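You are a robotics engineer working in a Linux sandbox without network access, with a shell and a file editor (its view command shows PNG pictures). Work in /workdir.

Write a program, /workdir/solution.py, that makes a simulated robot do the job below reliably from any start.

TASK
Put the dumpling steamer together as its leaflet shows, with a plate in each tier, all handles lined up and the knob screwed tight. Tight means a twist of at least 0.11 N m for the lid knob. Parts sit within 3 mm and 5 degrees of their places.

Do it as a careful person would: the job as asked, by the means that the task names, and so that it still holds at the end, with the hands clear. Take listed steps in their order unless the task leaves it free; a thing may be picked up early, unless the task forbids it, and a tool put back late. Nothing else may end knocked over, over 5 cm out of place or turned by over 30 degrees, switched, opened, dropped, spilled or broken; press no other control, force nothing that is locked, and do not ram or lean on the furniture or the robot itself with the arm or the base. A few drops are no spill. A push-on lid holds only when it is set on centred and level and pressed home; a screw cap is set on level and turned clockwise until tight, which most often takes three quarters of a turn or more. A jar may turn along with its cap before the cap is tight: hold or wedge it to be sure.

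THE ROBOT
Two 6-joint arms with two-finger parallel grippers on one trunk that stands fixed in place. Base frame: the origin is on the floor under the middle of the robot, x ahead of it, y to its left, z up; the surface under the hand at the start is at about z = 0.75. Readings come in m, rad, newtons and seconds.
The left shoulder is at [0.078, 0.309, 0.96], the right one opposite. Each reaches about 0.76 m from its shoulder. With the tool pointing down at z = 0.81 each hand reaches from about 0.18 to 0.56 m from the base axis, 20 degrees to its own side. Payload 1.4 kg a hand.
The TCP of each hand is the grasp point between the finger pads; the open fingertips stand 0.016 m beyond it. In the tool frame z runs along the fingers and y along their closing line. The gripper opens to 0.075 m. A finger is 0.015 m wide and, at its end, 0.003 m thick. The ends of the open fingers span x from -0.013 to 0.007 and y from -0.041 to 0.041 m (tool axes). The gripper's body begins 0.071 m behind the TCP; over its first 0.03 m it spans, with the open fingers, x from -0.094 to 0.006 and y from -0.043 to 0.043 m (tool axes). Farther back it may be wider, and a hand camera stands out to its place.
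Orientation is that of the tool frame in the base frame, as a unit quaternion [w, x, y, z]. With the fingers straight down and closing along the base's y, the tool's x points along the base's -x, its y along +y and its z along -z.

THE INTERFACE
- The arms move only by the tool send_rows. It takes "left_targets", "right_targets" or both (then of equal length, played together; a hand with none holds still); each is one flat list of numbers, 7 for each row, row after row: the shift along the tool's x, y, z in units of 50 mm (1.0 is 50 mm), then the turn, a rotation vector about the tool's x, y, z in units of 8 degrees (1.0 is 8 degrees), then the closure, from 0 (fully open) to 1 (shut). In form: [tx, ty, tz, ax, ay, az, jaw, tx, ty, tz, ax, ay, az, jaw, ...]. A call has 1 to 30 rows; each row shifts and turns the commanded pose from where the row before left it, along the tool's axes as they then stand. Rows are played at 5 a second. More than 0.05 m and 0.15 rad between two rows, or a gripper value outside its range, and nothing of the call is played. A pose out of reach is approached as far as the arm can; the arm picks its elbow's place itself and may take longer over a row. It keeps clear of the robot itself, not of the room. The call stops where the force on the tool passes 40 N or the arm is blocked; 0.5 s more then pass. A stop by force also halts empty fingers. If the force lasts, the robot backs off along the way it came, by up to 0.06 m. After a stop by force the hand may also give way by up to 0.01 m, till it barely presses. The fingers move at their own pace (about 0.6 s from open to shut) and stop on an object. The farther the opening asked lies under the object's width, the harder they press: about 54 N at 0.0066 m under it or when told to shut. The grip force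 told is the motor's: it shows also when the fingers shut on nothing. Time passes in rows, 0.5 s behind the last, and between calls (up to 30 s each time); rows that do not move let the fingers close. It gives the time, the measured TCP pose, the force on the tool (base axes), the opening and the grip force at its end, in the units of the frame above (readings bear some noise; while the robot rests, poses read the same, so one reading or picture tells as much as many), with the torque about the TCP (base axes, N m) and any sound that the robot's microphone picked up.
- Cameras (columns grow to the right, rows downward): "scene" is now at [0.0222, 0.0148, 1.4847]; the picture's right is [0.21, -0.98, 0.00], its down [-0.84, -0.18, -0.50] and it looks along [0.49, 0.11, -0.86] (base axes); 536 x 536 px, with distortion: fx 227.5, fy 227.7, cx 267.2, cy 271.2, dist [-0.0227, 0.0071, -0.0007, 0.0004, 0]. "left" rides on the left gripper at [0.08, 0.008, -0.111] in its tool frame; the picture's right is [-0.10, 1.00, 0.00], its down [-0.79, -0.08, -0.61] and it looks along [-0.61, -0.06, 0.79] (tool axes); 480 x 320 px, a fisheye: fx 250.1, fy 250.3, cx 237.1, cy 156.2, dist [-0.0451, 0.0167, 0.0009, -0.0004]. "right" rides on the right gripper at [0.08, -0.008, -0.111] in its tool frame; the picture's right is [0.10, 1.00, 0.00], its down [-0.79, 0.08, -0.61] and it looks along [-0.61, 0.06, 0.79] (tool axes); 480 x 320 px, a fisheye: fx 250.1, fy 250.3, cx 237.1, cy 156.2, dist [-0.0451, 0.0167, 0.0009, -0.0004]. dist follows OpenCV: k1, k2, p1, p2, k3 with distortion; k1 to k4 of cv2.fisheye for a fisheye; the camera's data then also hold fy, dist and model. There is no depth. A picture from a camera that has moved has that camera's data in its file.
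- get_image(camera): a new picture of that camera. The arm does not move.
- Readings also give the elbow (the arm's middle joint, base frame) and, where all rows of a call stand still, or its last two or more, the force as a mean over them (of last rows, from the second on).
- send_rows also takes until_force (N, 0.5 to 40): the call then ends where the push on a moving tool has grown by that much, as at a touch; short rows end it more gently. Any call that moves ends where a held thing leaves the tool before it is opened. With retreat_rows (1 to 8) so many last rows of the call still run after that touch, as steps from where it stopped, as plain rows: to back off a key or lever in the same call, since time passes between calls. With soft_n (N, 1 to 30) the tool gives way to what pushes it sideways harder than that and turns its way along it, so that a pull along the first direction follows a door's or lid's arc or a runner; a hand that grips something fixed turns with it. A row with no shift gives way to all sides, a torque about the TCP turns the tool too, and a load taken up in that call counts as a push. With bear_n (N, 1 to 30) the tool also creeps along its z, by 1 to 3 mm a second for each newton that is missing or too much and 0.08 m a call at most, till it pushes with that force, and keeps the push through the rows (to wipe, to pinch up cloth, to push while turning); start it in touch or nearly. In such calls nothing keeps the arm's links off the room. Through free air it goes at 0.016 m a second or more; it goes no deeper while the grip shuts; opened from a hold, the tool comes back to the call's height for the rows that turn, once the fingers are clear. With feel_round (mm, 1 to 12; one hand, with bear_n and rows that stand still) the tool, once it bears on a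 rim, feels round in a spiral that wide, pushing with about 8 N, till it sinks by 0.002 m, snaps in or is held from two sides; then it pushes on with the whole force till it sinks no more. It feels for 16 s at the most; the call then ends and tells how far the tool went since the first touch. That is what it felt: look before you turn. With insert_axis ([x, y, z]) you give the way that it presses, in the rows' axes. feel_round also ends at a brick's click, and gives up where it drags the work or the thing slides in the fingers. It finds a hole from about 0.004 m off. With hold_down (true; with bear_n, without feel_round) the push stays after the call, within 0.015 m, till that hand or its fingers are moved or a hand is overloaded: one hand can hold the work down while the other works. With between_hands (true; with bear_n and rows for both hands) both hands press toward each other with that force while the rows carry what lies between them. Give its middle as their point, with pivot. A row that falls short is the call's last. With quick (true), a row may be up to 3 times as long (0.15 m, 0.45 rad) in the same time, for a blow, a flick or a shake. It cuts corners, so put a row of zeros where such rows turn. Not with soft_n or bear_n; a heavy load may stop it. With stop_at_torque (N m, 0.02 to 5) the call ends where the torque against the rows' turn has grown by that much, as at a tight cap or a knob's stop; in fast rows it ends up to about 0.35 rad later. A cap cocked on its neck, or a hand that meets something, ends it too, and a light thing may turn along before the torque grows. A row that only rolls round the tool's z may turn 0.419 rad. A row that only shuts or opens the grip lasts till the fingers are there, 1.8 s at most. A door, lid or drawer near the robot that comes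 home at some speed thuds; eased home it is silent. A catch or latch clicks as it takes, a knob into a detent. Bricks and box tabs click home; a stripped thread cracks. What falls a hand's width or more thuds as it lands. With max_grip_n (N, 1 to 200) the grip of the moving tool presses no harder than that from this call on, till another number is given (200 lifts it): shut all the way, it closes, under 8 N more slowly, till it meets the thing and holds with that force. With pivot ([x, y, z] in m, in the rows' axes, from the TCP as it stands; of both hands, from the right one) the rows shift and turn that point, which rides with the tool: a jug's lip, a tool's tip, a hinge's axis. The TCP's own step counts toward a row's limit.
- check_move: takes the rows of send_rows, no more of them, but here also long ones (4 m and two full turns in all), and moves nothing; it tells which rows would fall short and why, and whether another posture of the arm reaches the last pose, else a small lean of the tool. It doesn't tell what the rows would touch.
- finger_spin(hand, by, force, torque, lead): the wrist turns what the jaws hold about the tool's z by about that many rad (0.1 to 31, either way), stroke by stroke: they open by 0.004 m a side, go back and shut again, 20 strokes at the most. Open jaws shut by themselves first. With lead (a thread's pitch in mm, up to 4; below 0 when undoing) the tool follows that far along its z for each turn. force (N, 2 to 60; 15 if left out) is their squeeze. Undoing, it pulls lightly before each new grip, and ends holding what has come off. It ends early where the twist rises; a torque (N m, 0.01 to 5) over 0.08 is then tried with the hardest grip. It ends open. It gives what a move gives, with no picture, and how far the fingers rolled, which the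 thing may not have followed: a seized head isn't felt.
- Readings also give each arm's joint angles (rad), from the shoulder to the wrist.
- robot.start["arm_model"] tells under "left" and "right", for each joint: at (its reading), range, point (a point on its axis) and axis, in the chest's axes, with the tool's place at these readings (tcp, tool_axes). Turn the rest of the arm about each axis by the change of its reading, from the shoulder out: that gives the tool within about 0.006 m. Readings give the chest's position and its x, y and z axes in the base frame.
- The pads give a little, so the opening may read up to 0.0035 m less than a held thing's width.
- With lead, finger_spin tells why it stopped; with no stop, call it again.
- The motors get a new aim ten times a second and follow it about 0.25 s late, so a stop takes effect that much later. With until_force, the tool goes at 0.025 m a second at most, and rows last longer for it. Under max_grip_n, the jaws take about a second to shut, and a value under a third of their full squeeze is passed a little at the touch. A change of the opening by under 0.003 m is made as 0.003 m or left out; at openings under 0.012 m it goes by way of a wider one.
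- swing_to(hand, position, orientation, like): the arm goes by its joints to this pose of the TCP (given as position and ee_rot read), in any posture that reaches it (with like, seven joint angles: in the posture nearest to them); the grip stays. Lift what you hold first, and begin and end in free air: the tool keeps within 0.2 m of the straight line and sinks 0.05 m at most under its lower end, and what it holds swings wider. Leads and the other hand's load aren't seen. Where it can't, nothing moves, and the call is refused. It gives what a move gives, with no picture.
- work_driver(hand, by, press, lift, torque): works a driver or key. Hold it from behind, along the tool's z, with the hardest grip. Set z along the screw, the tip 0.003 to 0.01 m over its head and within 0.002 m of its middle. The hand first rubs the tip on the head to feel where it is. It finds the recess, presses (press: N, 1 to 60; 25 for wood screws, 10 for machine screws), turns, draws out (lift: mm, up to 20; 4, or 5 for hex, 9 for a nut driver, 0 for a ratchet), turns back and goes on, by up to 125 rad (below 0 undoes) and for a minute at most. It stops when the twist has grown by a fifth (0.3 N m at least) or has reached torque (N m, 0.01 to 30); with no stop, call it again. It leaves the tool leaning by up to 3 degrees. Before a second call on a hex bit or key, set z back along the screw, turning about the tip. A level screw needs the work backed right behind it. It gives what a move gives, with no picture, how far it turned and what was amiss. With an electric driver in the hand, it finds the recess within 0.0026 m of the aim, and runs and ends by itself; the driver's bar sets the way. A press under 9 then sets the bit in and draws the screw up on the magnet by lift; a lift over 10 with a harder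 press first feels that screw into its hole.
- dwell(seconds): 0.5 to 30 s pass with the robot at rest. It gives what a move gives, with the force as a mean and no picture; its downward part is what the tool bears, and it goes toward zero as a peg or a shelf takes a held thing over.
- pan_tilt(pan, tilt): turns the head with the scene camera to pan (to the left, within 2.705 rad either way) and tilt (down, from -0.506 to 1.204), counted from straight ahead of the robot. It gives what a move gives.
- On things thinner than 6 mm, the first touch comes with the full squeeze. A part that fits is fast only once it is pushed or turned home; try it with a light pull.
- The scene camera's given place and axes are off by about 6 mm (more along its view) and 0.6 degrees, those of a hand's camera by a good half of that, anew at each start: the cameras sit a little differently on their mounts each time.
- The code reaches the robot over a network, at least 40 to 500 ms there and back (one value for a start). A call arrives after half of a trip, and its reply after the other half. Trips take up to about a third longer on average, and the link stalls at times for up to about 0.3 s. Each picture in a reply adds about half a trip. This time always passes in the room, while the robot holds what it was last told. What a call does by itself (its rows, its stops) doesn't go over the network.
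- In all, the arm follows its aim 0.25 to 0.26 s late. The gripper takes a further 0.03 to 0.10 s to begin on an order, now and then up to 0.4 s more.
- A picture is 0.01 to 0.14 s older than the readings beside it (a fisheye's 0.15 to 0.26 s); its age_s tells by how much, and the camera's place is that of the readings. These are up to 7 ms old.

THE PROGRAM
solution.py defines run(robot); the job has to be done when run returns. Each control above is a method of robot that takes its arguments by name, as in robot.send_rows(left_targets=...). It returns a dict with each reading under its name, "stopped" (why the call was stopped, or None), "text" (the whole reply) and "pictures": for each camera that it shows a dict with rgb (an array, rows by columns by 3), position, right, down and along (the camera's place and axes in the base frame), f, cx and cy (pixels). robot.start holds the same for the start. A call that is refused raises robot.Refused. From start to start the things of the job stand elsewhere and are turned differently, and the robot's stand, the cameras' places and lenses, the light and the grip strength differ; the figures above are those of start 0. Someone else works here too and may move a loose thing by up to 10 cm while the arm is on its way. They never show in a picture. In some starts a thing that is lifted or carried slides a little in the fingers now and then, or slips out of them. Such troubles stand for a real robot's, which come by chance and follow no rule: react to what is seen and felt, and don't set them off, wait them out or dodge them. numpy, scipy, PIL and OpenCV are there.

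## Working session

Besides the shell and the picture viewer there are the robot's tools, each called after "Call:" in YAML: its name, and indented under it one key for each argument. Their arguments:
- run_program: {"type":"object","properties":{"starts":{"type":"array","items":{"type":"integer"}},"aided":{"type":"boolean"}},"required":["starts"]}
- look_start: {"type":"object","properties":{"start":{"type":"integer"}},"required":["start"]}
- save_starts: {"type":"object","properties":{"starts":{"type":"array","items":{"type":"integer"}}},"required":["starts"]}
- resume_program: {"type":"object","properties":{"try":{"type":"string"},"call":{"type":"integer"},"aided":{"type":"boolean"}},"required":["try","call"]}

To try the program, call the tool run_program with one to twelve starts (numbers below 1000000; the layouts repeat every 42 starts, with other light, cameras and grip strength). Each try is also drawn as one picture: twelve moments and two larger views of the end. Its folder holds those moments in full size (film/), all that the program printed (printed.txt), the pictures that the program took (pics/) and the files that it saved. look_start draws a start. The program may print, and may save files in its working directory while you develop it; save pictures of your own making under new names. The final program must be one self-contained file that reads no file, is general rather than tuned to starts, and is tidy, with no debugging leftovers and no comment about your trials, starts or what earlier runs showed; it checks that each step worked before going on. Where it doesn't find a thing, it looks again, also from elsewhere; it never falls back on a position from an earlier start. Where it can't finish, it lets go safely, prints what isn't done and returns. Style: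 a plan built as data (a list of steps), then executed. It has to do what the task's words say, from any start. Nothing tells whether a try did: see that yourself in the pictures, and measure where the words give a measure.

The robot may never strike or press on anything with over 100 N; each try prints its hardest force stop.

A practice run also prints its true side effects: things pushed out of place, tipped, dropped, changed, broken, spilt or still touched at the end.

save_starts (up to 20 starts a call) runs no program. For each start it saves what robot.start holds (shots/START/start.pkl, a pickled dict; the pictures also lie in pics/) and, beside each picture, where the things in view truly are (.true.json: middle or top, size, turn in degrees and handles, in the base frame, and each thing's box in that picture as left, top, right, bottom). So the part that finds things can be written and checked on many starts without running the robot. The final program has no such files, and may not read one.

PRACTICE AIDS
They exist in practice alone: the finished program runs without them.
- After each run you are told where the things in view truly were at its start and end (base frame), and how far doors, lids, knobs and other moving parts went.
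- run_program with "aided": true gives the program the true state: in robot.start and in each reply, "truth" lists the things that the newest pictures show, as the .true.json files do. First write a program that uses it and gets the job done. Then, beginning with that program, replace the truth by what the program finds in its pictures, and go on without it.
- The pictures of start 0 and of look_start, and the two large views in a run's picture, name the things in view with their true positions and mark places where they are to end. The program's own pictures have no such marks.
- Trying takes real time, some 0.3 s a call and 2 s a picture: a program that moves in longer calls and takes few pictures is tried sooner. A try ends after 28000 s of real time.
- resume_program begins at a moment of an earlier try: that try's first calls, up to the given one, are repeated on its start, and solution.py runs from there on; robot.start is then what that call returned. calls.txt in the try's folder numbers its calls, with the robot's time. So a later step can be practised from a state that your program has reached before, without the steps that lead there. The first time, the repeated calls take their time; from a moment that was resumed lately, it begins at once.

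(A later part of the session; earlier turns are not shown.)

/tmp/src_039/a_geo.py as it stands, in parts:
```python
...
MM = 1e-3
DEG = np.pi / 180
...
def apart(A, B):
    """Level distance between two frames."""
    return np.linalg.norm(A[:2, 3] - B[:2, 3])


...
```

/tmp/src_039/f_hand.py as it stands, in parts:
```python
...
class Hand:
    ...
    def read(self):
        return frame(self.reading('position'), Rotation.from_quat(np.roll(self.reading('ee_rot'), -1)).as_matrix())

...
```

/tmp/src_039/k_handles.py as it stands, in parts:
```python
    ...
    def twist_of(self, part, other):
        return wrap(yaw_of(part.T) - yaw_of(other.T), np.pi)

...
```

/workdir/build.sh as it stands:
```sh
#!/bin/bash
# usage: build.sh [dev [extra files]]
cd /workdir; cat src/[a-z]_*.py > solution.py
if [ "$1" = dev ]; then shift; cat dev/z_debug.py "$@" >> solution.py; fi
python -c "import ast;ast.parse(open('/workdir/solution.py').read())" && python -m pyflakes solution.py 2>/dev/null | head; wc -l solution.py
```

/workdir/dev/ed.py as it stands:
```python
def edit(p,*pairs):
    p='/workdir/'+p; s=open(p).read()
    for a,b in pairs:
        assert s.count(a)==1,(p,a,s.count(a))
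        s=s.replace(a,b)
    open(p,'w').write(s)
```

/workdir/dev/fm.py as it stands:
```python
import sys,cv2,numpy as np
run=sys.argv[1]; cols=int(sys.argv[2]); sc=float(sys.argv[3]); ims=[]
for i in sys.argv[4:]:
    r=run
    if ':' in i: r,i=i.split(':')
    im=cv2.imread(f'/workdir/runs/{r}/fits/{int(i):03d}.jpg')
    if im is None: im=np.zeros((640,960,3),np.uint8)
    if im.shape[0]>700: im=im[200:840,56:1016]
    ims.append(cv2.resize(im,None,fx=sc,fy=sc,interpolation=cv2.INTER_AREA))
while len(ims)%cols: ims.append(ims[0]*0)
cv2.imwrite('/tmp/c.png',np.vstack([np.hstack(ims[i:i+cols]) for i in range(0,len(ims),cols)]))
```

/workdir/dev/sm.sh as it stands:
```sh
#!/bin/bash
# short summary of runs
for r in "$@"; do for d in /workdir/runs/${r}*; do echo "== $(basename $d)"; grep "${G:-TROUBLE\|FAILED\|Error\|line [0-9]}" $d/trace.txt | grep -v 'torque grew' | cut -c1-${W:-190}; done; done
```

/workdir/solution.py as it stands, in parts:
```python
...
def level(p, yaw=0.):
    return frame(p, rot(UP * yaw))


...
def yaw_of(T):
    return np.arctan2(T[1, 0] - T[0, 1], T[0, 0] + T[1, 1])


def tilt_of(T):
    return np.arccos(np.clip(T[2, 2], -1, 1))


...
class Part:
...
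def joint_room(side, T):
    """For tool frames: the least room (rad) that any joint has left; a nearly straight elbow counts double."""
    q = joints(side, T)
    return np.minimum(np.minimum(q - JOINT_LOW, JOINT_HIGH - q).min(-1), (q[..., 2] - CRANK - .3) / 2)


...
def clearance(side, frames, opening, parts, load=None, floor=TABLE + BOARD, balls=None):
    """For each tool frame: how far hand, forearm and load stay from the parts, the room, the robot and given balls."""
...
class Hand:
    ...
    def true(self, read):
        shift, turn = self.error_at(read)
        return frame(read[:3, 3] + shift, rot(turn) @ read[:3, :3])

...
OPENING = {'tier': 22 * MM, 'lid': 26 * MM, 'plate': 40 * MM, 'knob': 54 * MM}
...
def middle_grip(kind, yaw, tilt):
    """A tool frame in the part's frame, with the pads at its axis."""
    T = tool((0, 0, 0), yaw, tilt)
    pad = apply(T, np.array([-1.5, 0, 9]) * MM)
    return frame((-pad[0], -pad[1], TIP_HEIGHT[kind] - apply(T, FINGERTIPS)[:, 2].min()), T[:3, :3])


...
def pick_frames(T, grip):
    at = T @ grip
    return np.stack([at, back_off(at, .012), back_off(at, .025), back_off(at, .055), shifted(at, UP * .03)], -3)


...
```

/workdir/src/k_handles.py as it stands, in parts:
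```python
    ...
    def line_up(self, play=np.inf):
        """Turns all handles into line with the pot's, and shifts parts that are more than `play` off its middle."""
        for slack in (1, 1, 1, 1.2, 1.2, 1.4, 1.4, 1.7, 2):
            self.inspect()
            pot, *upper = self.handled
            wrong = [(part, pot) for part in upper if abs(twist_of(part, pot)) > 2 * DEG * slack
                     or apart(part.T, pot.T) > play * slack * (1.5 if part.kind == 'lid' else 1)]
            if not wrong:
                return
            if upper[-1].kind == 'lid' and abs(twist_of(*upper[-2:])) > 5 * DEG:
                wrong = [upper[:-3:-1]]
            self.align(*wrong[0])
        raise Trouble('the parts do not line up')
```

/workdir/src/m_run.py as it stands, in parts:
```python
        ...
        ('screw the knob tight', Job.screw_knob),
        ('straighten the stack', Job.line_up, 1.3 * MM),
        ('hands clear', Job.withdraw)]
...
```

```bash
cd /workdir && cat src/b_shapes.py | sed -n 1,124p; python dev/fm.py 040_start22 2 0.6 60 61 62 63
```

```text
# ---------------------------------------------------------------- the parts

@dataclass
class Shape:
    """A part about the middle of its underside: z is its axis, x runs through its handles."""
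    radius: float
    height: float
    solid: list                                  # rings that it fills: inner and outer radius, from, to
    rings: list = field(default_factory=list)    # visible circles: radius, height, half thickness, weight
    walls: list = field(default_factory=list)    # tubes: radius, from, to
    discs: list = field(default_factory=list)    # flat rings: inner radius, outer radius, height
    blacks: list = field(default_factory=list)   # convex black bodies, as points
    steels: list = field(default_factory=list)   # convex bright bodies that only hide others
    lines: list = field(default_factory=list)    # borders of black faces, as chains of points
    handle_z: float = 0.

    @cached_property
    def surface(self):
        points = [lathe([(outer, low), (outer, high)], 24 if outer > 20 else 8) for _, outer, low, high in self.solid]
        if self.handle_z:
            points += [rounded_box((side * 86, 0, self.handle_z / MM), (8, 18, 5), 0)[::26] for side in (1, -1)]
        return np.vstack(points)

    @cached_property
    def pieces(self):
        """Convex bodies that together cover the part."""
        bodies = self.blacks + self.steels
        for inner, outer, low, high in self.solid:
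            corners = lathe(itertools.product((inner, outer), (low, high)), 24).reshape(4, 24, 3)
            bodies += [corners[:, [k - 1, k]].reshape(-1, 3) for k in range(24)] if inner else [corners[2:].reshape(-1, 3)]
        return bodies

    def distance(self, points):
        """How far points in the part's frame lie outside it; below zero they lie within."""
        x, y, z = np.moveaxis(points / MM, -1, 0)
        r = np.hypot(x, y)
        boxes = [(np.maximum(inner - r, r - outer) if inner else r - outer, np.maximum(low - z, z - high))
                 for inner, outer, low, high in self.solid]
        if self.handle_z:
            boxes.append((np.abs(np.abs(x) - 83) - 11, np.abs(y) - 18, np.abs(z - self.handle_z / MM) - 5))
        return np.min([np.linalg.norm(np.maximum(box, 0), axis=0) + np.minimum(np.max(box, 0), 0) for box in boxes], 0) * MM


def handles(z):
    return dict(handle_z=z * MM,
                blacks=[rounded_box((side * 85.9, 0, z), (8.1, 17.7, 5), 3.4) for side in (1, -1)],
                steels=[rounded_box((side * 75.5, 0, z), (4.5, 12, 2.5), .3) for side in (1, -1)])


SHAPES = {
    'pot': Shape(72 * MM, 70 * MM, [(69, 72, 0, 70), (0, 72, 0, 3)],
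                 rings=[(71, 69.6, .85, 1), (72, 1.8, 0, .4)],
                 walls=[(71, 0, 67)], discs=[(0, 70, 2)], **handles(55.1)),
    'tier': Shape(72 * MM, 52 * MM, [(69, 72, 10, 52), (61, 68, 0, 13)],
                  rings=[(71, 51.7, .85, 1), (61.8, 12.9, 0, .6), (69.2, 13.8, 0, .4), (71.8, 9.4, 0, .4), (61.8, 0, 0, .5)],
                  walls=[(71, 11, 49), (65, 1, 11)], discs=[(63, 71, 12)], **handles(39.4)),
    'lid': Shape(72 * MM, 44 * MM, [(0, 72, 10, 17), (0, 68, 0, 10), (0, 62, 0, 23), (0, 48, 0, 28), (0, 30, 0, 32), (0, 3, 0, 44)],
                 rings=[(72, 11.9, 0, 1)],
                 walls=[(66.5, 1, 10)], discs=[(0, 71, 11), (0, 60, 18), (0, 45, 24), (0, 25, 29)], **handles(15.1)),
    'plate': Shape(67 * MM, 25 * MM, [(0, 67, 0, 3), (0, 8, 0, 25)],
                   rings=[(67, 2.6, 0, 1), (62.2, 2, 0, .5)], discs=[(0, 66, 1)],
                   blacks=[lathe([(8.1, 20.6), (8.1, 25.1)]), lathe([(6.8, 4), (6.8, 20.6)])]),
    'knob': Shape(16 * MM, 24 * MM, [(0, 16, 15, 24), (0, 11, 0, 15)],
                  blacks=[lathe([(15.4, 14.7), (15.4, 22.15), (14.2, 23.75)]), lathe([(10.75, .25), (10.75, 14.7)])]),
}

# The border of an open finger as its hand's camera sees it, in the tool's frame.
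FINGER_BORDER = np.array([(-41, 38.2, -31), (-29.8, 38.3, -13.3), (-15.6, 37.3, 1.9), (-3.6, 37.4, 15.6),
                          (4.9, 37.9, 16.7), (6, 40.2, 16.9), (5.9, 45.2, -9.8), (6.2, 50, -22.8), (5.6, 60.9, -47)]) * MM
SHAPES['fingers'] = Shape(0, 0, [], lines=[FINGER_BORDER, FINGER_BORDER[::-1] * [1, -1, 1]])

# Sections of a finger from its tip back: z, x from, x to, thickness (mm).
FINGER = [(16.5, -4, 6, 3), (2, -16, 6, 5.5), (-10, -27, 6, 8), (-23, -36, 6, 12.5), (-47, -52, 6, 24), (-71, -62, 6, 26)]
BODY = rounded_box((-44, 0, -86), (50, 45, 15), 0)
RACK = rounded_box((0, 0, -70), (6, 45, 10), 0)
WRIST = np.array([-44, 0, -166]) * MM
OPEN = 75 * MM


def finger_pieces(opening):
    for side in (1, -1):
        for piece in (FINGER[:3], FINGER[2:5], FINGER[4:]):
            yield np.array([(x, side * (opening / 2 / MM + y), z)
                            for z, x0, x1, thick in piece for x in (x0, x1) for y in (0, thick)]) * MM


@dataclass(eq=False)
class Part:
    kind: str
    T: np.ndarray

    @property
    def shape(self):
        return SHAPES[self.kind]

    @property
    def p(self):
        return self.T[:3, 3]

    @property
    def middle(self):
        return apply(self.T, UP * .75 * self.shape.height)

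    @property
    def bottom(self):
        return apply(self.T, self.shape.surface)[:, 2].min()

    def if_at(self, T, planner, *arguments):
        """What a planner would find for this part if it lay at T."""
        before, self.T = self.T, T
        found = planner(self, *arguments)
        self.T = before
        return found


ON_SIDE, ON_RIM, ON_HEAD = 71 * DEG, 97 * DEG, np.pi    # how far the knob's axis leans when it does not stand upright


def resting(kind, p, yaw, turn):
    """The frame of a part that is tipped by `turn`, then swung by `yaw`, and rests at p."""
    part = Part(kind, level(p, yaw) @ frame(R=rot(turn)))
    return shifted(part.T, p - np.array([*part.middle[:2], part.bottom]))
```

View /tmp/c.png

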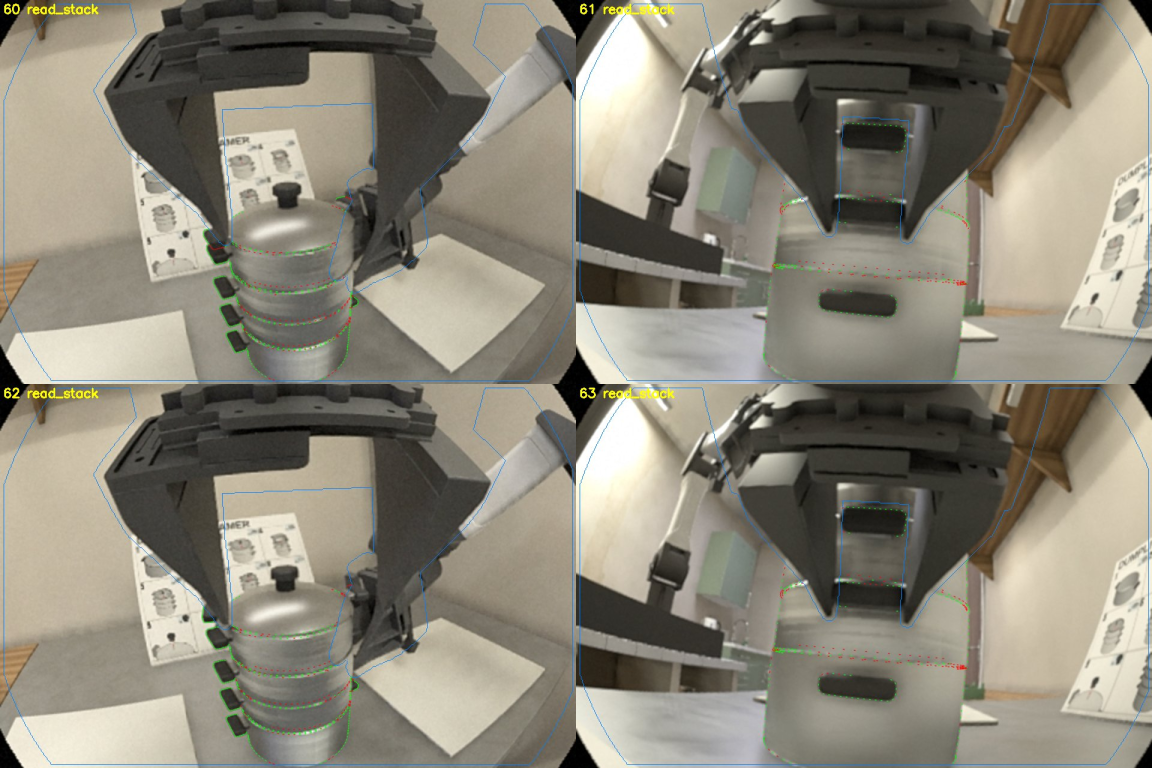

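```bash
cd /workdir && python - <<'E'
exec(open('dev/ed.py').read())
edit('src/k_handles.py',("""            wrong = [(part, pot) for part in upper if abs(twist_of(part, pot)) > 2 * DEG * slack
                     or apart(part.T, pot.T) > play * slack * (1.5 if part.kind == 'lid' else 1)]
""","""            wrong = [(part, pot) for part in upper if max(abs(twist_of(part, pot)) / (2 * DEG), apart(part.T, pot.T) / play) > slack]
"""))
edit('src/m_run.py',("Job.line_up, 1.3 * MM","Job.line_up, 1.8 * MM"))
E
./build.sh dev
```

```text
2153 solution.py
```

Call:
run_program:
  starts: [11,31,1,37,2,3]
  aided: true

```text
start 11: the program ran to its end; ended at 650 s after 406 calls; force stops 0; side effects: none; picture: runs/041_start11/film.png
truly, at the start (base frame, m): steamer pot middle [0.461, 0.166, 0.785], turned -90.0 degrees; steamer tier middle [0.365, 0.39, 0.784], turned -62.0 degrees; perforated plate middle [0.343, -0.051, 0.77], turned -95.0 degrees; steamer tier middle [0.609, 0.426, 0.784], turned 6.0 degrees; perforated plate middle [0.595, -0.048, 0.77], turned -161.0 degrees; steamer tier middle [0.365, 0.58, 0.784], turned -62.0 degrees; perforated plate middle [0.361, -0.212, 0.77], turned -94.0 degrees; steamer lid middle [0.626, 0.618, 0.778], turned 90.0 degrees; lid knob middle [0.468, -0.203, 0.77], turned 161.0 degrees; plate board middle [0.448, -0.136, 0.754], turned -94.0 degrees; tier board middle [0.45, 0.485, 0.754], turned -90.0 degrees
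truly, at the end (base frame, m): steamer pot middle [0.462, 0.171, 0.785], turned -91.0 degrees; steamer tier middle [0.462, 0.169, 0.836], turned -91.0 degrees; perforated plate middle [0.463, 0.172, 0.878], turned -98.0 degrees; steamer tier middle [0.462, 0.17, 0.92], turned -93.0 degrees; steamer tier middle [0.462, 0.17, 0.878], turned -92.0 degrees; perforated plate middle [0.463, 0.169, 0.92], turned -96.0 degrees; steamer lid middle [0.626, 0.618, 0.778], turned 90.0 degrees; lid knob middle [0.468, -0.203, 0.77], turned 161.0 degrees; plate board middle [0.448, -0.136, 0.754], turned -94.0 degrees; tier board middle [0.45, 0.485, 0.754], turned -90.0 degrees
lid: no lid is within reach
lid: no lid is within reach
lid: no lid is within reach
lid: no lid is within reach
lid: no lid is within reach
Not done: lid; line up its handles; knob on the stud; screw the knob tight; straighten the stack; hands clear
time 645.6 calls 406 pics 77 cpu 93

start 31: the program ran to its end; ended at 1556 s after 821 calls; force stops 0; side effects: none; picture: runs/041_start31/film.png
truly, at the start (base frame, m): steamer pot middle [0.475, 0.168, 0.785], turned -90.0 degrees; steamer tier middle [0.365, 0.39, 0.784], turned -62.0 degrees; perforated plate middle [0.358, -0.043, 0.77], turned -86.0 degrees; steamer tier middle [0.535, 0.39, 0.784], turned -62.0 degrees; perforated plate middle [0.593, -0.038, 0.77], turned 161.0 degrees; steamer tier middle [0.365, 0.58, 0.784], turned -62.0 degrees; perforated plate middle [0.406, -0.214, 0.77], turned 167.0 degrees; steamer lid middle [0.592, 0.645, 0.778], turned 4.0 degrees; lid knob middle [0.542, -0.186, 0.77], turned -171.0 degrees; plate board middle [0.445, -0.12, 0.754], turned -86.0 degrees; tier board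 middle [0.45, 0.485, 0.754], turned -90.0 degrees
truly, at the end (base frame, m): steamer pot middle [0.48, 0.171, 0.785], turned -90.0 degrees; steamer tier middle [0.481, 0.172, 0.92], turned -90.0 degrees; steamer tier middle [0.481, 0.171, 0.836], turned -90.0 degrees; steamer tier middle [0.481, 0.171, 0.878], turned -90.0 degrees; steamer lid middle [0.479, 0.171, 0.958], turned -90.0 degrees; lid knob middle [0.479, 0.171, 0.98], turned -164.0 degrees; plate board middle [0.445, -0.12, 0.754], turned -86.0 degrees; tier board middle [0.45, 0.485, 0.754], turned -90.0 degrees
time 1555.6 calls 821 pics 223 cpu 359

start 1: the program ran to its end; ended at 1653 s after 782 calls; force stops 0; side effects: none; picture: runs/041_start1/film.png
truly, at the start (base frame, m): steamer pot middle [0.475, 0.068, 0.785], turned -90.0 degrees; steamer tier middle [0.365, 0.29, 0.784], turned -62.0 degrees; perforated plate middle [0.326, -0.149, 0.77], turned -15.0 degrees; steamer tier middle [0.535, 0.29, 0.784], turned -62.0 degrees; perforated plate middle [0.595, -0.145, 0.77], turned -106.0 degrees; steamer tier middle [0.365, 0.48, 0.784], turned -62.0 degrees; perforated plate middle [0.374, -0.366, 0.77], turned 133.0 degrees; steamer lid middle [0.535, 0.48, 0.78], turned -62.0 degrees; lid knob middle [0.57, -0.354, 0.77], turned -60.0 degrees; tier board middle [0.45, 0.385, 0.754], turned -90.0 degrees; plate board middle [0.429, -0.244, 0.754], turned -91.0 degrees
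truly, at the end (base frame, m): steamer pot middle [0.478, 0.069, 0.785], turned -90.0 degrees; steamer tier middle [0.478, 0.069, 0.878], turned -89.0 degrees; steamer tier middle [0.477, 0.068, 0.92], turned -89.0 degrees; steamer tier middle [0.478, 0.069, 0.836], turned -90.0 degrees; steamer lid middle [0.475, 0.069, 0.958], turned -89.0 degrees; lid knob middle [0.475, 0.069, 0.98], turned -59.0 degrees; plate board middle [0.429, -0.244, 0.754], turned -91.0 degrees; tier board middle [0.45, 0.385, 0.754], turned -90.0 degrees
time 1652.4 calls 782 pics 200 cpu 276

start 37: the program ran to its end; ended at 1320 s after 686 calls; force stops 0; side effects: none; picture: runs/041_start37/film.png
truly, at the start (base frame, m): steamer pot middle [0.399, 0.108, 0.785], turned -89.0 degrees; steamer tier middle [0.349, 0.347, 0.784], turned -57.0 degrees; perforated plate middle [0.29, -0.087, 0.77], turned 83.0 degrees; steamer tier middle [0.519, 0.362, 0.784], turned -57.0 degrees; perforated plate middle [0.512, -0.242, 0.77], turned 123.0 degrees; steamer tier middle [0.333, 0.537, 0.784], turned -57.0 degrees; perforated plate middle [0.293, -0.258, 0.77], turned -92.0 degrees; steamer lid middle [0.502, 0.552, 0.78], turned -57.0 degrees; lid knob middle [0.58, 0.035, 0.762], turned -158.0 degrees; plate board middle [0.378, -0.179, 0.754], turned -92.0 degrees; tier board middle [0.426, 0.45, 0.754], turned -85.0 degrees
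truly, at the end (base frame, m): steamer pot middle [0.4, 0.109, 0.785], turned -88.0 degrees; steamer tier middle [0.401, 0.11, 0.836], turned -88.0 degrees; steamer tier middle [0.4, 0.109, 0.92], turned -87.0 degrees; steamer tier middle [0.401, 0.11, 0.878], turned -87.0 degrees; steamer lid middle [0.4, 0.109, 0.958], turned -87.0 degrees; lid knob middle [0.4, 0.109, 0.98], turned -160.0 degrees; plate board middle [0.378, -0.179, 0.754], turned -92.0 degrees; tier board middle [0.426, 0.45, 0.754], turned -85.0 degrees
time 1320.4 calls 686 pics 170 cpu 266

start 2: the program ran to its end; ended at 1405 s after 726 calls; force stops 0; side effects: none; picture: runs/041_start2/film.png
truly, at the start (base frame, m): steamer pot middle [0.424, 0.058, 0.785], turned -90.0 degrees; steamer tier middle [0.315, 0.29, 0.784], turned -62.0 degrees; perforated plate middle [0.338, -0.143, 0.77], turned -93.0 degrees; steamer tier middle [0.485, 0.29, 0.784], turned -62.0 degrees; perforated plate middle [0.552, -0.15, 0.77], turned 174.0 degrees; steamer tier middle [0.315, 0.48, 0.784], turned -62.0 degrees; perforated plate middle [0.284, -0.33, 0.77], turned -92.0 degrees; steamer lid middle [0.485, 0.48, 0.78], turned -62.0 degrees; lid knob middle [0.432, -0.295, 0.77], turned 63.0 degrees; plate board middle [0.415, -0.23, 0.754], turned -93.0 degrees; tier board middle [0.4, 0.385, 0.754], turned -90.0 degrees
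truly, at the end (base frame, m): steamer pot middle [0.424, 0.059, 0.785], turned -89.0 degrees; steamer tier middle [0.424, 0.058, 0.92], turned -91.0 degrees; steamer tier middle [0.423, 0.058, 0.878], turned -90.0 degrees; steamer tier middle [0.425, 0.059, 0.836], turned -89.0 degrees; steamer lid middle [0.425, 0.06, 0.958], turned -89.0 degrees; lid knob middle [0.425, 0.06, 0.98], turned 60.0 degrees; plate board middle [0.415, -0.23, 0.754], turned -93.0 degrees; tier board middle [0.4, 0.385, 0.754], turned -90.0 degrees
plate in the second tier: the right hand stopped in row 7 (right hand): the held thing left the tool; the commanded pose is now the measured one
third tier: the left hand stopped in row 1 (left hand): the held thing left the tool; the commanded pose is now the measured one
time 1405.3 calls 726 pics 183 cpu 278

start 3: the program ran to its end; ended at 1280 s after 706 calls; force stops 0; side effects: none; picture: runs/041_start3/film.png
truly, at the start (base frame, m): steamer pot middle [0.475, 0.168, 0.785], turned -90.0 degrees; steamer tier middle [0.365, 0.39, 0.784], turned -62.0 degrees; perforated plate middle [0.345, -0.12, 0.77], turned 81.0 degrees; steamer tier middle [0.535, 0.39, 0.784], turned -62.0 degrees; perforated plate middle [0.605, -0.027, 0.77], turned -172.0 degrees; steamer tier middle [0.365, 0.58, 0.784], turned -62.0 degrees; perforated plate middle [0.448, -0.299, 0.77], turned 78.0 degrees; steamer lid middle [0.535, 0.58, 0.78], turned -62.0 degrees; lid knob middle [0.316, -0.237, 0.77], turned 140.0 degrees; plate board middle [0.449, -0.13, 0.754], turned -90.0 degrees; tier board middle [0.45, 0.485, 0.754], turned -90.0 degrees
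truly, at the end (base frame, m): steamer pot middle [0.479, 0.173, 0.785], turned -90.0 degrees; steamer tier middle [0.479, 0.172, 0.92], turned -90.0 degrees; steamer tier middle [0.48, 0.172, 0.836], turned -90.0 degrees; steamer tier middle [0.479, 0.172, 0.878], turned -90.0 degrees; steamer lid middle [0.478, 0.174, 0.958], turned -90.0 degrees; lid knob middle [0.478, 0.174, 0.98], turned 160.0 degrees; plate board middle [0.449, -0.13, 0.754], turned -90.0 degrees; tier board middle [0.45, 0.485, 0.754], turned -90.0 degrees
time 1279.8 calls 706 pics 171 cpu 268
```

```bash
cd /workdir && cat src/e_arm.py && W=230 G='STACK\|TROUBLE\|STEP str' dev/sm.sh 041_start1 | tail -60
```

```text
# ---------------------------------------------------------------- reach and room of an arm

SIGN = {'left': 1, 'right': -1}
JOINT_LOW = np.array([-2.58, -1.535, .035, -1.535, .035, -2.059])
JOINT_HIGH = np.array([3.02, 2.059, 3.054, 1.535, 3.106, 2.059])
SHOULDER = np.array([.06, .3, .96])
UPPER_ARM, FOREARM, CRANK = .264, np.hypot(.245, .06), np.arctan2(.06, .245)
ARM_RADIUS = .045
DOWN = np.diag([-1., 1., -1.])
TRUNK = np.array([.165, .44, .865])    # the arms keep out of what lies behind, within and below this corner


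class Room:
    """What limits the arms sideways: a wall on the table's right, and low things beyond its left edge."""
    wall = -.44    # until it is measured
    table_width, beyond_height = 1.2, .08

    @classmethod
    def distance(cls, points):
        y, z = points[..., 1] - cls.wall, points[..., 2] - TABLE
        return np.minimum(y, np.maximum(cls.table_width - y, z - cls.beyond_height))


def tool(p, yaw, tilt):
    """A tool frame whose fingers point down, leaning by `tilt` toward the heading `yaw`, and close level."""
    return frame(p, rot(UP * yaw) @ rot([0, -tilt, 0]) @ DOWN)


def joints(side, T):
    """The six joint angles for tool frames; out of reach, the elbow's angle falls below its range."""
    sign, R = SIGN[side], T[..., :3, :3]
    wrist = T[..., :3, 3] + R @ WRIST - SHOULDER * [1, sign, 1]
    swing = np.arctan2(wrist[..., 1], wrist[..., 0])
    out = np.stack([np.cos(swing), np.sin(swing), 0 * swing], -1)
    axes = np.stack([out, np.cross(UP, out), 0 * out + UP], -2) @ R @ DOWN
    pitch = np.arctan2(axes[..., 0, 2], axes[..., 2, 2])
    ahead = np.hypot(wrist[..., 0], wrist[..., 1]) - .02 + .074 * np.sin(pitch)
    above = wrist[..., 2] + .074 * np.cos(pitch)
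    stretch = (ahead ** 2 + above ** 2 - UPPER_ARM ** 2 - FOREARM ** 2) / (2 * UPPER_ARM * FOREARM)
    bend = np.arccos(np.clip(stretch, -1, 1))
    shoulder = np.arctan2(ahead, above) - np.arctan2(FOREARM * np.sin(bend), UPPER_ARM + FOREARM * np.cos(bend))
    elbow = bend + CRANK + 2 * np.minimum(1 - stretch, 0)
    return np.stack([-sign * swing, shoulder, elbow, pitch - shoulder - elbow + np.pi,
                     np.pi / 2 - sign * np.arcsin(np.clip(axes[..., 1, 2], -1, 1)),
                     sign * np.arctan2(axes[..., 1, 0], axes[..., 1, 1])], -1)


def tool_at(side, q):
    """The tool frame for six joint angles."""
    sign = SIGN[side]
    T = level(SHOULDER * [1, sign, 1], -sign * q[0])
    for offset, turn in (((.02, 0, 0), (0, q[1], 0)), (UP * UPPER_ARM, (0, q[2] - CRANK, 0)),
                         (UP * FOREARM, (0, q[3] + CRANK - np.pi, 0)), (UP * -.074, (sign * (q[4] - np.pi / 2), 0, 0))):
        T = T @ frame(offset, rot(turn))
    return T @ frame(R=rot(UP * sign * q[5]) @ DOWN) @ frame(-WRIST)


def joint_room(side, T):
    """For tool frames: the least room (rad) that any joint has left; a nearly straight elbow counts double."""
    q = joints(side, T)
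    return np.minimum(np.minimum(q - JOINT_LOW, JOINT_HIGH - q).min(-1), (q[..., 2] - CRANK - .3) / 2)


def along_arm(side, T, upper, fore):
    """For tool frames: the points that lie these shares along the upper arm and along the forearm."""
    swing, shoulder, elbow = np.moveaxis(joints(side, T)[..., None, :3], -1, 0)
    ahead = .02 + upper * UPPER_ARM * np.sin(shoulder) + fore * FOREARM * np.sin(shoulder + elbow - CRANK)
    above = upper * UPPER_ARM * np.cos(shoulder) + fore * FOREARM * np.cos(shoulder + elbow - CRANK)
    return (np.stack([ahead * np.cos(swing), -ahead * np.sin(swing), above], -1) + SHOULDER) * [1, SIGN[side], 1]


def forearm(side, T):
    """For tool frames: the middles of balls that cover the forearm and the motor that stands out ahead of the wrist."""
    points, wrist = along_arm(side, T, 1, np.linspace(0, 1, 5)), apply(T, WRIST[None])
    link = points[..., -1:, :] - wrist
    across = np.cross(UP, (points[..., -1:, :] - SHOULDER * [1, SIGN[side], 1]))
    ahead = unit(np.cross(across, link))
    return np.concatenate([points, wrist + .065 * ahead, wrist + .045 * ahead + .6 * link], -2)


def from_body(side, frames, points):
    """How far points, a set for each tool frame, stay from the robot's trunk, column, shoulder and upper arm."""
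    box = np.moveaxis(points * [1, SIGN[side], 1] - TRUNK, -1, 0)
    shoulder, elbow = np.split(along_arm(side, frames, np.array([0, 1]), 0), 2, 1)
    share = np.clip(((points - shoulder) * (elbow - shoulder)).sum(-1, keepdims=True) / UPPER_ARM ** 2, 0, 1)
    return np.min([np.linalg.norm(np.maximum(box, 0), axis=0) + np.minimum(box.max(0), 0),
                   np.linalg.norm(points[..., :2], axis=-1) - .02,
                   np.linalg.norm(points - SHOULDER * [1, SIGN[side], 1] + UP * .02, axis=-1) - .07,
                   np.linalg.norm(points - shoulder - share * (elbow - shoulder), axis=-1) - ARM_RADIUS], 0)


@lru_cache
def hand_balls(opening_mm):
    """The hand as balls in the tool's frame: x, y, z, radius."""
    sections = np.array(FINGER)[::-1]
    balls = [(x, 0 + y, -86, 20) for x in (-78, -44, -10) for y in (-28, 28)]
    balls += [(-44, 0, -125, 38), (-44, 0, -166, 42), (80, 0, -111, 24), (92, 0, -127, 20), (40, 0, -115, 14)]
    for z in (16.5, 12, 7, 2, -4, -10, -17, -24, -35, -47, -59, -71):
        x0, x1, thick = (np.interp(z, sections[:, 0], sections[:, i]) for i in (1, 2, 3))
        balls += [(x, side * (opening_mm / 2 + y), z, 0)
                  for side in (1, -1) for x in np.linspace(x0, x1, 3) for y in (0, thick)]
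    return np.array(balls) * MM


def clearance(side, frames, opening, parts, load=None, floor=TABLE + BOARD, balls=None):
    """For each tool frame: how far hand, forearm and load stay from the parts, the room, the robot and given balls."""
    own = hand_balls(round(opening / MM))
    if load is not None:
        own = np.vstack([own, np.c_[load, np.zeros(len(load))]])
    points = np.concatenate([apply(frames, own[:, :3]), forearm(side, frames)], 1)
    radii = np.r_[own[:, 3], [ARM_RADIUS] * (points.shape[1] - len(own))]
    room = np.minimum(points[..., 2] - floor, Room.distance(points)) - radii
    room[:, :len(own)] = np.minimum(room[:, :len(own)], from_body(side, frames, points[:, :len(own)]) - own[:, 3])
    bulky = radii + .025 * (radii > .03)    # wrist and forearm give the parts a wider berth
    for part in parts:
        near = np.linalg.norm(points - part.p - UP * .03, axis=-1) - bulky < .14
        if near.any():
            distance = part.shape.distance(apply(inverse(part.T), points[near])) - np.broadcast_to(bulky, near.shape)[near]
            room[near] = np.minimum(room[near], distance)
    if balls is not None:
        room = np.minimum(room, (np.linalg.norm(points[:, :, None] - balls[:, :3], axis=-1) - balls[:, 3]).min(-1) - radii)
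    return room.min(1)


def sweep(way, step=.012, turn=5 * DEG):
    """Frames close together along a way of frames."""
    out = [way[0][None]]
    for A, B in zip(way, way[1:]):
        n = int(np.max(np.divide(gap(A, B), (step, turn)))) + 1
        out.append(between(A, B, np.arange(1, n + 1) / n))
    return np.concatenate(out)


def route(side, start, goal, room_at, wanted=.02):
    """The shortest of many tried ways from start to goal that is in reach and keeps clear, or None."""
    ends = np.array([start, goal])
    reach, (room_start, room_goal) = min(.04, joint_room(side, ends).min() - .02), room_at(ends)
    random = np.random.default_rng(0)
    tries = [(np.array([0, 0, up]), np.array([0, 0, up + rise]), 0, 1)
             for rise in [(start - goal)[2, 3]] for up in max(0, -rise) + np.arange(0, .16, .02)]
    for size in np.linspace(.02, .2, 250):
        a, b = random.normal(0, size / 2, (2, 3)) + UP * size / 2
        tries.append((a, b, *np.sort(random.choice([0, 0, .3, .7, 1, 1], 2))))
    ways = []
    for a, b, *shares in tries:
        vias = between(start, goal, shares)
        vias[:, :3, 3] = start[:3, 3] + a, goal[:3, 3] + b
        way = np.array([start, *vias, goal])
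        ways.append((np.linalg.norm(np.diff(way[:, :3, 3], axis=0), axis=1).sum() + vias[:, 2, 3].max(), way))
    for way in [ends] + [way for _, way in sorted(ways, key=lambda way: way[0])]:
        if joint_room(side, way).min() < reach:
            continue
        frames = sweep(way)
        if joint_room(side, frames).min() < reach:
            continue
        from_start, from_goal = (np.linalg.norm(frames[:, :3, 3] - T[:3, 3], axis=1) for T in ends)
        least = np.minimum(wanted, np.minimum(room_start + from_start / 4, room_goal + from_goal / 4) - 2 * MM)
        if all((room_at(frames[k::4]) >= least[k::4]).all() for k in range(min(4, len(frames)))):
            return list(way[1:])
    return None
== 041_start1
 102.6 c50     STACK est t(0.2,-0.0;-0.8) TRUE t(0,0;-1) pot [0.475, 0.068] -90.0
 295.4 c152     STACK est t(0.5,0.2;-0.5) t(1.9,0.4;0.4) TRUE t(0,0;-1) t(2,0;0) pot [0.476, 0.069] -90.0
 533.2 c277     STACK est t(-0.9,-0.5;0.1) t(-1.5,-0.9;0.5) t(0.7,-0.1;-0.2) TRUE t(-1,0;0) t(-2,0;1) t(0,0;0) pot [0.478, 0.069] -90.0
 819.2 c425     STACK est t(1.2,-0.1;0.0) t(1.7,-0.3;1.8) t(2.5,0.5;1.7) l(3.0,1.1;2.8) TRUE t(1,-1;0) t(1,0;2) t(1,0;3) l(3,1;3) pot [0.478, 0.069] -90.0
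 857.5 c438     STACK est t(1.5,-0.7;0.0) t(2.0,-0.7;1.6) t(2.7,-0.3;1.5) l(2.7,-3.0;-0.7) TRUE t(1,-1;0) t(1,0;2) t(1,0;2) l(1,-2;0) pot [0.478, 0.069] -90.0
 864.5 c441     STACK est t(1.6,-0.9;0.1) t(2.1,-0.8;1.7) t(2.8,-0.4;1.6) l(2.1,-1.6;0.6) TRUE t(1,-1;0) t(1,0;2) t(1,0;2) l(0,0;0) pot [0.478, 0.069] -90.0
 871.2 c444     STACK est t(1.5,-0.8;-0.1) t(1.8,-0.7;1.6) t(2.4,-0.5;1.4) l(2.2,-0.9;0.2) TRUE t(1,-1;0) t(1,0;2) t(1,0;2) l(-1,1;1) pot [0.478, 0.069] -90.0
 877.8 c447     STACK est t(1.5,-0.5;-0.1) t(2.1,-0.5;1.8) t(2.0,0.5;2.1) l(1.3,0.1;-0.6) TRUE t(1,-1;0) t(1,0;2) t(0,1;3) l(-2,2;1) pot [0.478, 0.069] -90.0
 889.4 c452     STACK est t(1.1,-0.8;-0.0) t(2.0,-0.6;1.7) t(1.6,0.7;2.0) l(-0.0,1.9;1.0) TRUE t(1,-1;0) t(1,0;2) t(0,1;3) l(-1,2;1) pot [0.478, 0.069] -90.0
1062.7 c551     STACK est t(1.2,-0.9;0.1) t(1.8,-1.0;1.7) t(2.1,0.7;1.8) l(1.7,2.3;0.8) TRUE t(1,-1;0) t(1,0;2) t(0,1;3) l(0,3;1) k(0,3;31) pot [0.478, 0.069] -90.0
1442.7 c692 STEP straighten the stack
1448.9 c697     STACK est t(1.7,0.5;-0.2) t(2.4,1.8;1.1) t(3.0,1.7;0.6) l(4.0,0.5;-0.1) TRUE t(1,1;0) t(2,2;2) t(1,2;2) l(3,1;1) k(3,1;31) pot [0.478, 0.069] -90.0
1478.1 c711     STACK est t(1.5,0.6;-0.0) t(2.2,-0.8;-0.9) t(2.0,-0.2;-0.4) l(3.0,-1.6;-1.1) TRUE t(1,1;0) t(2,1;0) t(1,0;0) l(2,-1;-1) k(2,-1;29) pot [0.478, 0.069] -90.0
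1485.2 c714     STACK est t(1.4,0.7;0.0) t(1.6,-0.8;-0.9) t(1.4,-0.5;-0.7) l(1.9,-1.5;-1.1) TRUE t(1,1;0) t(1,0;0) t(1,0;0) l(2,-1;-1) k(2,-1;29) pot [0.478, 0.069] -90.0
1491.8 c717     STACK est t(1.4,0.7;0.0) t(1.4,-1.0;-1.1) t(1.3,-0.6;-0.7) l(2.2,-1.8;-1.4) TRUE t(1,1;0) t(1,0;0) t(0,0;0) l(2,-1;-1) k(2,-1;29) pot [0.478, 0.069] -90.0
1498.9 c720     STACK est t(1.5,0.7;-0.0) t(0.7,-0.6;-0.8) t(0.5,-0.6;-0.4) l(1.8,-1.5;-1.3) TRUE t(1,1;0) t(0,0;0) t(0,0;0) l(1,-1;-1) k(1,-1;29) pot [0.478, 0.069] -90.0
1510.7 c725     STACK est t(1.6,0.6;0.0) t(0.9,-0.1;-0.1) t(1.2,-0.3;-0.5) l(2.5,-1.3;-1.4) TRUE t(1,1;0) t(0,0;0) t(0,0;0) l(1,-1;-1) k(1,-1;29) pot [0.478, 0.069] -90.0
1536.1 c736     STACK est t(1.4,0.5;-0.4) t(0.8,0.2;-0.4) t(0.8,-0.5;-0.4) l(1.6,-1.0;1.0) TRUE t(1,1;0) t(0,0;0) t(0,0;0) l(0,-1;1) k(0,-1;31) pot [0.478, 0.069] -90.0
1543.0 c739     STACK est t(1.5,0.3;-0.4) t(0.8,0.0;-0.4) t(0.8,-0.5;-0.5) l(1.2,-0.8;0.7) TRUE t(1,1;0) t(0,0;0) t(0,0;0) l(0,0;0) k(0,0;30) pot [0.478, 0.069] -90.0
1549.7 c742     STACK est t(1.8,0.1;-0.5) t(1.3,-0.5;-0.5) t(1.0,-1.0;-0.5) l(0.1,-1.5;1.5) TRUE t(1,1;0) t(0,0;0) t(0,0;0) l(-1,0;1) k(-1,0;31) pot [0.478, 0.069] -90.0
1556.7 c745     STACK est t(1.7,-0.0;-0.4) t(1.1,-0.6;-0.5) t(0.8,-1.0;-0.5) l(-0.6,-0.9;2.2) TRUE t(1,1;0) t(0,0;0) t(0,0;0) l(-2,0;1) k(-2,1;31) pot [0.478, 0.069] -90.0
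1568.7 c750     STACK est t(1.7,0.7;-0.0) t(0.8,-0.4;-0.1) t(0.8,-0.5;-0.4) l(-1.1,-0.0;0.2) TRUE t(1,1;0) t(0,0;0) t(0,0;0) l(-2,0;1) k(-2,0;31) pot [0.478, 0.069] -90.0
1596.0 c762     STACK est t(0.9,-0.3;-1.0) t(0.3,0.6;-0.7) t(-0.5,-0.7;-1.3) l(-2.0,0.5;0.2) TRUE t(1,0;0) t(0,0;0) t(-1,0;0) l(-3,0;1) k(-3,0;31) pot [0.478, 0.069] -90.0
1603.1 c765     STACK est t(1.1,-0.4;-0.7) t(0.5,0.4;-0.3) t(-0.3,-0.6;-0.6) l(-2.1,0.6;0.4) TRUE t(1,0;0) t(0,0;0) t(-1,-1;0) l(-2,0;1) k(-2,0;31) pot [0.478, 0.069] -90.0
1610.0 c768     STACK est t(1.1,-0.2;-0.5) t(0.5,0.5;-0.2) t(-0.1,-0.7;-0.5) l(-2.1,0.6;0.4) TRUE t(1,0;0) t(0,0;0) t(-1,-1;0) l(-2,0;1) k(-2,0;31) pot [0.478, 0.069] -90.0
1617.4 c771     STACK est t(0.8,-0.5;-0.4) t(0.3,0.2;0.0) t(-0.8,-1.1;-0.5) l(-2.1,0.2;0.8) TRUE t(0,0;0) t(0,0;1) t(-1,-1;1) l(-3,0;1) k(-3,0;31) pot [0.478, 0.069] -90.0
1629.7 c776     STACK est t(0.5,-0.0;0.2) t(0.4,-1.0;0.2) t(0.4,-1.1;0.1) l(-1.5,-0.7;0.6) TRUE t(0,0;0) t(0,0;1) t(-1,-1;1) l(-3,0;1) k(-3,0;31) pot [0.478, 0.069] -90.0
== 041_start11
  85.8 c52     STACK est t(1.0,0.1;-0.4) TRUE t(1,0;-1) pot [0.461, 0.166] -90.0
 251.7 c161     STACK est t(0.1,1.6;0.2) t(0.8,2.5;0.0) TRUE t(0,1;0) t(0,2;0) pot [0.462, 0.171] -91.0
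 448.7 c282     STACK est t(-0.5,-1.0;1.0) t(-0.4,-0.5;0.8) t(-1.0,-1.2;0.3) TRUE t(-1,-1;1) t(0,0;1) t(-2,-2;0) pot [0.462, 0.171] -91.0
 645.6 c402 TROUBLE no lid is within reach plan_transfer<fetch<add
 645.6 c403 TROUBLE no lid is within reach plan_transfer<fetch<add
 645.6 c404 TROUBLE no lid is within reach plan_transfer<fetch<add
 645.6 c405 TROUBLE no lid is within reach plan_transfer<fetch<add
 645.6 c406 TROUBLE no lid is within reach plan_transfer<fetch<add
```

View /workdir/runs/041_start11/film.png

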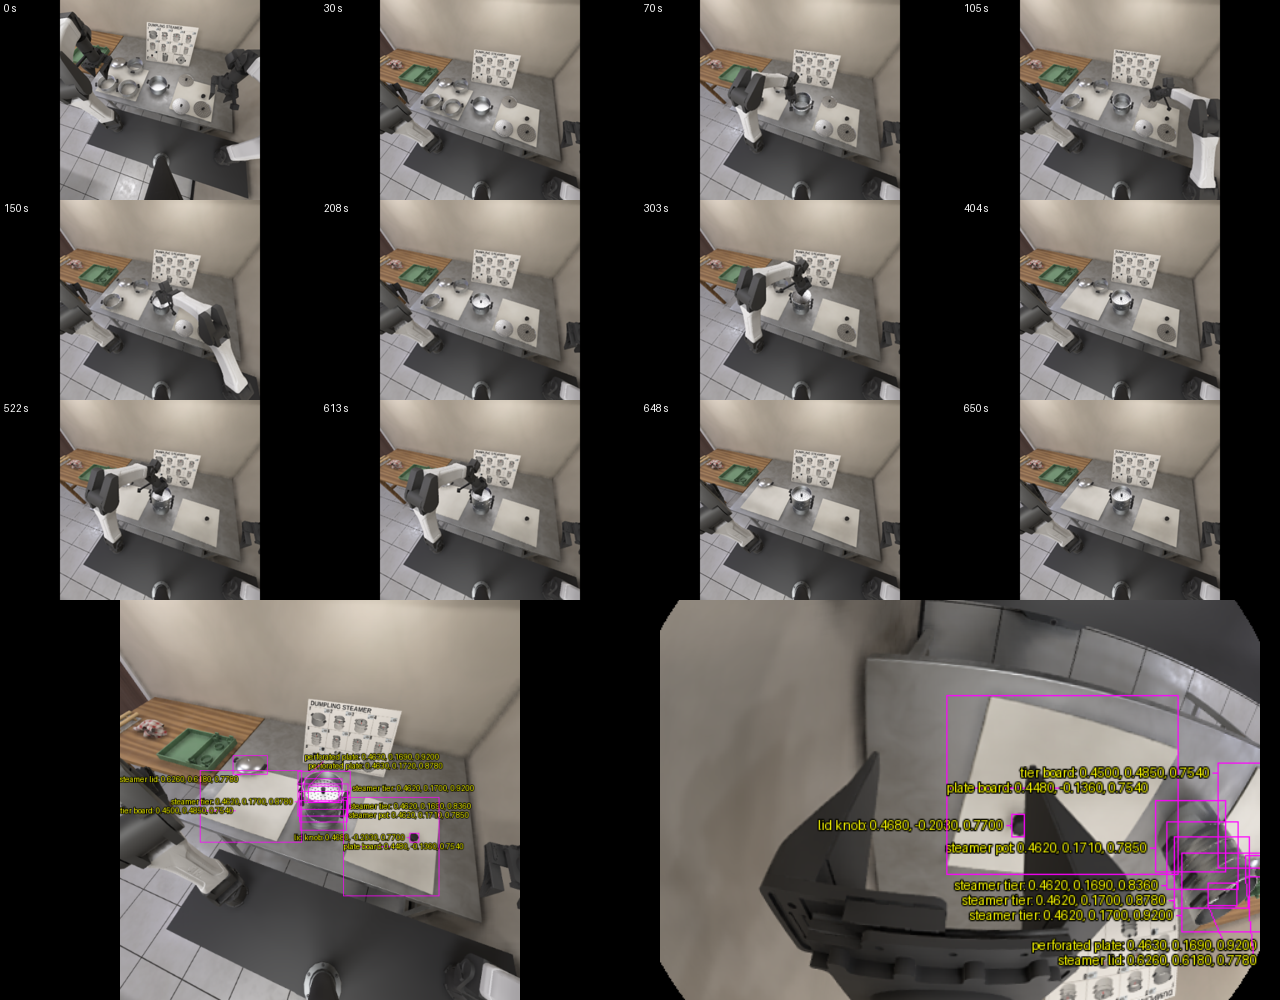

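```bash
cd /workdir && cat > /tmp/t1.py <<'E'
import sys; sys.path.insert(0,'/workdir')
exec(open('/workdir/solution.py').read().split('# ======== development hooks')[0])
import pickle
np.set_printoptions(precision=3,suppress=True,linewidth=200)
S=[];f=open('/workdir/runs/041_start11/surveys.pkl','rb')
try:
    while 1:S.append(pickle.load(f))
except EOFError: pass
s=S[-1]
for k,T in s['loose']: print(k,T[:3,3],tilt_of(T)/DEG,yaw_of(T)/DEG)
print([t for t in s['truth'] if 'lid' in t['name']])
lid=Part(*[x for x in s['loose'] if x[0]=='lid'][0])
for P in (lid.T, level((.626,.618,.756)),level((.592,.645,.756))):
  for tilt in range(30,80,5):
    best=[]
    for yaw in range(-30,80,10):
        g=middle_grip('lid',yaw*DEG,tilt*DEG)
        T=level(P[:3,3])
        fr=pick_frames(T,g)
        best.append((joint_room('left',fr).min(),yaw,clearance('left',fr,OPENING['lid'],[Part('lid',T)],floor=0).min(),clearance('left',fr,OPENING['lid'],[]).min()))
    print(tilt,np.array(max(best)))
E
python /tmp/t1.py; ls shots | wc -l; python - <<'E'
import json,glob,numpy as np
out=[]
for d in sorted(glob.glob('/workdir/shots/*')):
    fs=glob.glob(d+'/pics/*scene.true.json')
    if not fs: continue
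    t=json.load(open(fs[0])); t=t if isinstance(t,list) else t.get('things',t)
    for x in t:
        if x['name'] in('steamer lid','steamer tier','perforated plate','lid knob'):
            c=x['centre']; out.append((min(np.hypot(c[0]-.06,c[1]-s*.3) for s in(1,-1)),x['name'],d.split('/')[-1],c))
for o in sorted(out)[::-1][:25]: print(o)
E
```

```text
lid [0.629 0.618 0.755] 4.362398543794766 -90.8062237973141
knob [ 0.471 -0.206  0.753] 0.016335447792602528 1.6149352448481875
[{'name': 'steamer lid', 'centre': [0.626, 0.618, 0.778], 'size': [0.188, 0.144, 0.044], 'yaw': 90.0, 'tilt': 5, 'foot_top_z': [0.748, 0.808]}, {'name': 'lid knob', 'centre': [0.468, -0.203, 0.77], 'size': [0.032, 0.032, 0.024], 'yaw': 161.0, 'tilt': 0, 'foot_top_z': [0.758, 0.782]}]
30 [-0.462 30.     0.002  0.031]
35 [-0.286 30.     0.002  0.031]
40 [-0.03  30.     0.002  0.031]
45 [ 0.156 30.     0.002  0.031]
50 [ 0.262 30.     0.002  0.031]
55 [ 0.341 30.     0.002  0.02 ]
60 [ 0.404 30.     0.002  0.007]
65 [ 0.454 30.     0.002 -0.006]
70 [ 0.489 30.     0.002 -0.02 ]
75 [ 0.514 30.     0.002 -0.034]
30 [-0.437 30.     0.002  0.032]
35 [-0.262 30.     0.002  0.032]
40 [ 0.012 30.     0.002  0.032]
45 [ 0.175 30.     0.002  0.032]
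50 [ 0.276 30.     0.002  0.032]
55 [ 0.354 30.     0.002  0.021]
60 [ 0.415 30.     0.002  0.008]
65 [ 0.465 30.     0.002 -0.005]
70 [ 0.499 30.     0.002 -0.02 ]
75 [ 0.524 30.     0.002 -0.034]
30 [-0.317 30.     0.002  0.032]
35 [-0.107 30.     0.002  0.032]
40 [ 0.14  30.     0.002  0.032]
45 [ 0.255 30.     0.002  0.032]
50 [ 0.341 30.     0.002  0.032]
55 [ 0.41  30.     0.002  0.021]
60 [ 0.467 30.     0.002  0.008]
65 [ 0.513 30.     0.002 -0.005]
70 [ 0.545 30.     0.002 -0.02 ]
75 [ 0.568 30.     0.002 -0.034]
40
(np.float64(0.6492149104880448), 'steamer lid', '11', [0.626, 0.618, 0.778])
(np.float64(0.6440496875241848), 'perforated plate', '6', [0.676, -0.112, 0.769])
(np.float64(0.6438485846843184), 'perforated plate', '36', [0.655, -0.054, 0.77])
(np.float64(0.6340733396067052), 'steamer lid', '31', [0.592, 0.645, 0.778])
(np.float64(0.6249231952808281), 'perforated plate', '24', [0.637, 0.06, 0.768])
(np.float64(0.6221133337262592), 'steamer lid', '7', [0.605, 0.6, 0.777])
(np.float64(0.6153584321352881), 'steamer lid', '24', [0.585, 0.621, 0.779])
(np.float64(0.6103326961584148), 'perforated plate', '19', [0.619, -0.055, 0.77])
(np.float64(0.6095522947212978), 'perforated plate', '3', [0.605, -0.027, 0.77])
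(np.float64(0.609119035985578), 'steamer lid', '6', [0.615, 0.551, 0.78])
(np.float64(0.6086682183258791), 'perforated plate', '16', [0.606, -0.031, 0.77])
(np.float64(0.6073186972257647), 'steamer lid', '17', [0.604, 0.57, 0.779])
(np.float64(0.5955375722823876), 'steamer lid', '18', [0.544, 0.647, 0.778])
(np.float64(0.5949999999999999), 'steamer lid', '36', [0.585, 0.58, 0.78])
(np.float64(0.5949999999999999), 'steamer lid', '15', [0.585, 0.58, 0.78])
(np.float64(0.5939132933349782), 'perforated plate', '31', [0.593, -0.038, 0.77])
(np.float64(0.5913788971547767), 'perforated plate', '11', [0.595, -0.048, 0.77])
(np.float64(0.5900932129757128), 'perforated plate', '29', [0.621, -0.117, 0.77])
(np.float64(0.5898177684675157), 'steamer lid', '22', [0.617, 0.494, 0.78])
(np.float64(0.5836308764964376), 'lid knob', '37', [0.58, 0.035, 0.762])
(np.float64(0.5796145270781262), 'steamer lid', '9', [0.563, 0.588, 0.78])
(np.float64(0.5764199857742617), 'lid knob', '23', [0.612, 0.134, 0.762])
(np.float64(0.5748669411263793), 'steamer lid', '14', [0.554, 0.594, 0.778])
(np.float64(0.5746250951707557), 'steamer lid', '34', [0.547, 0.605, 0.78])
(np.float64(0.573171004151466), 'steamer lid', '29', [0.585, 0.53, 0.78])
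```

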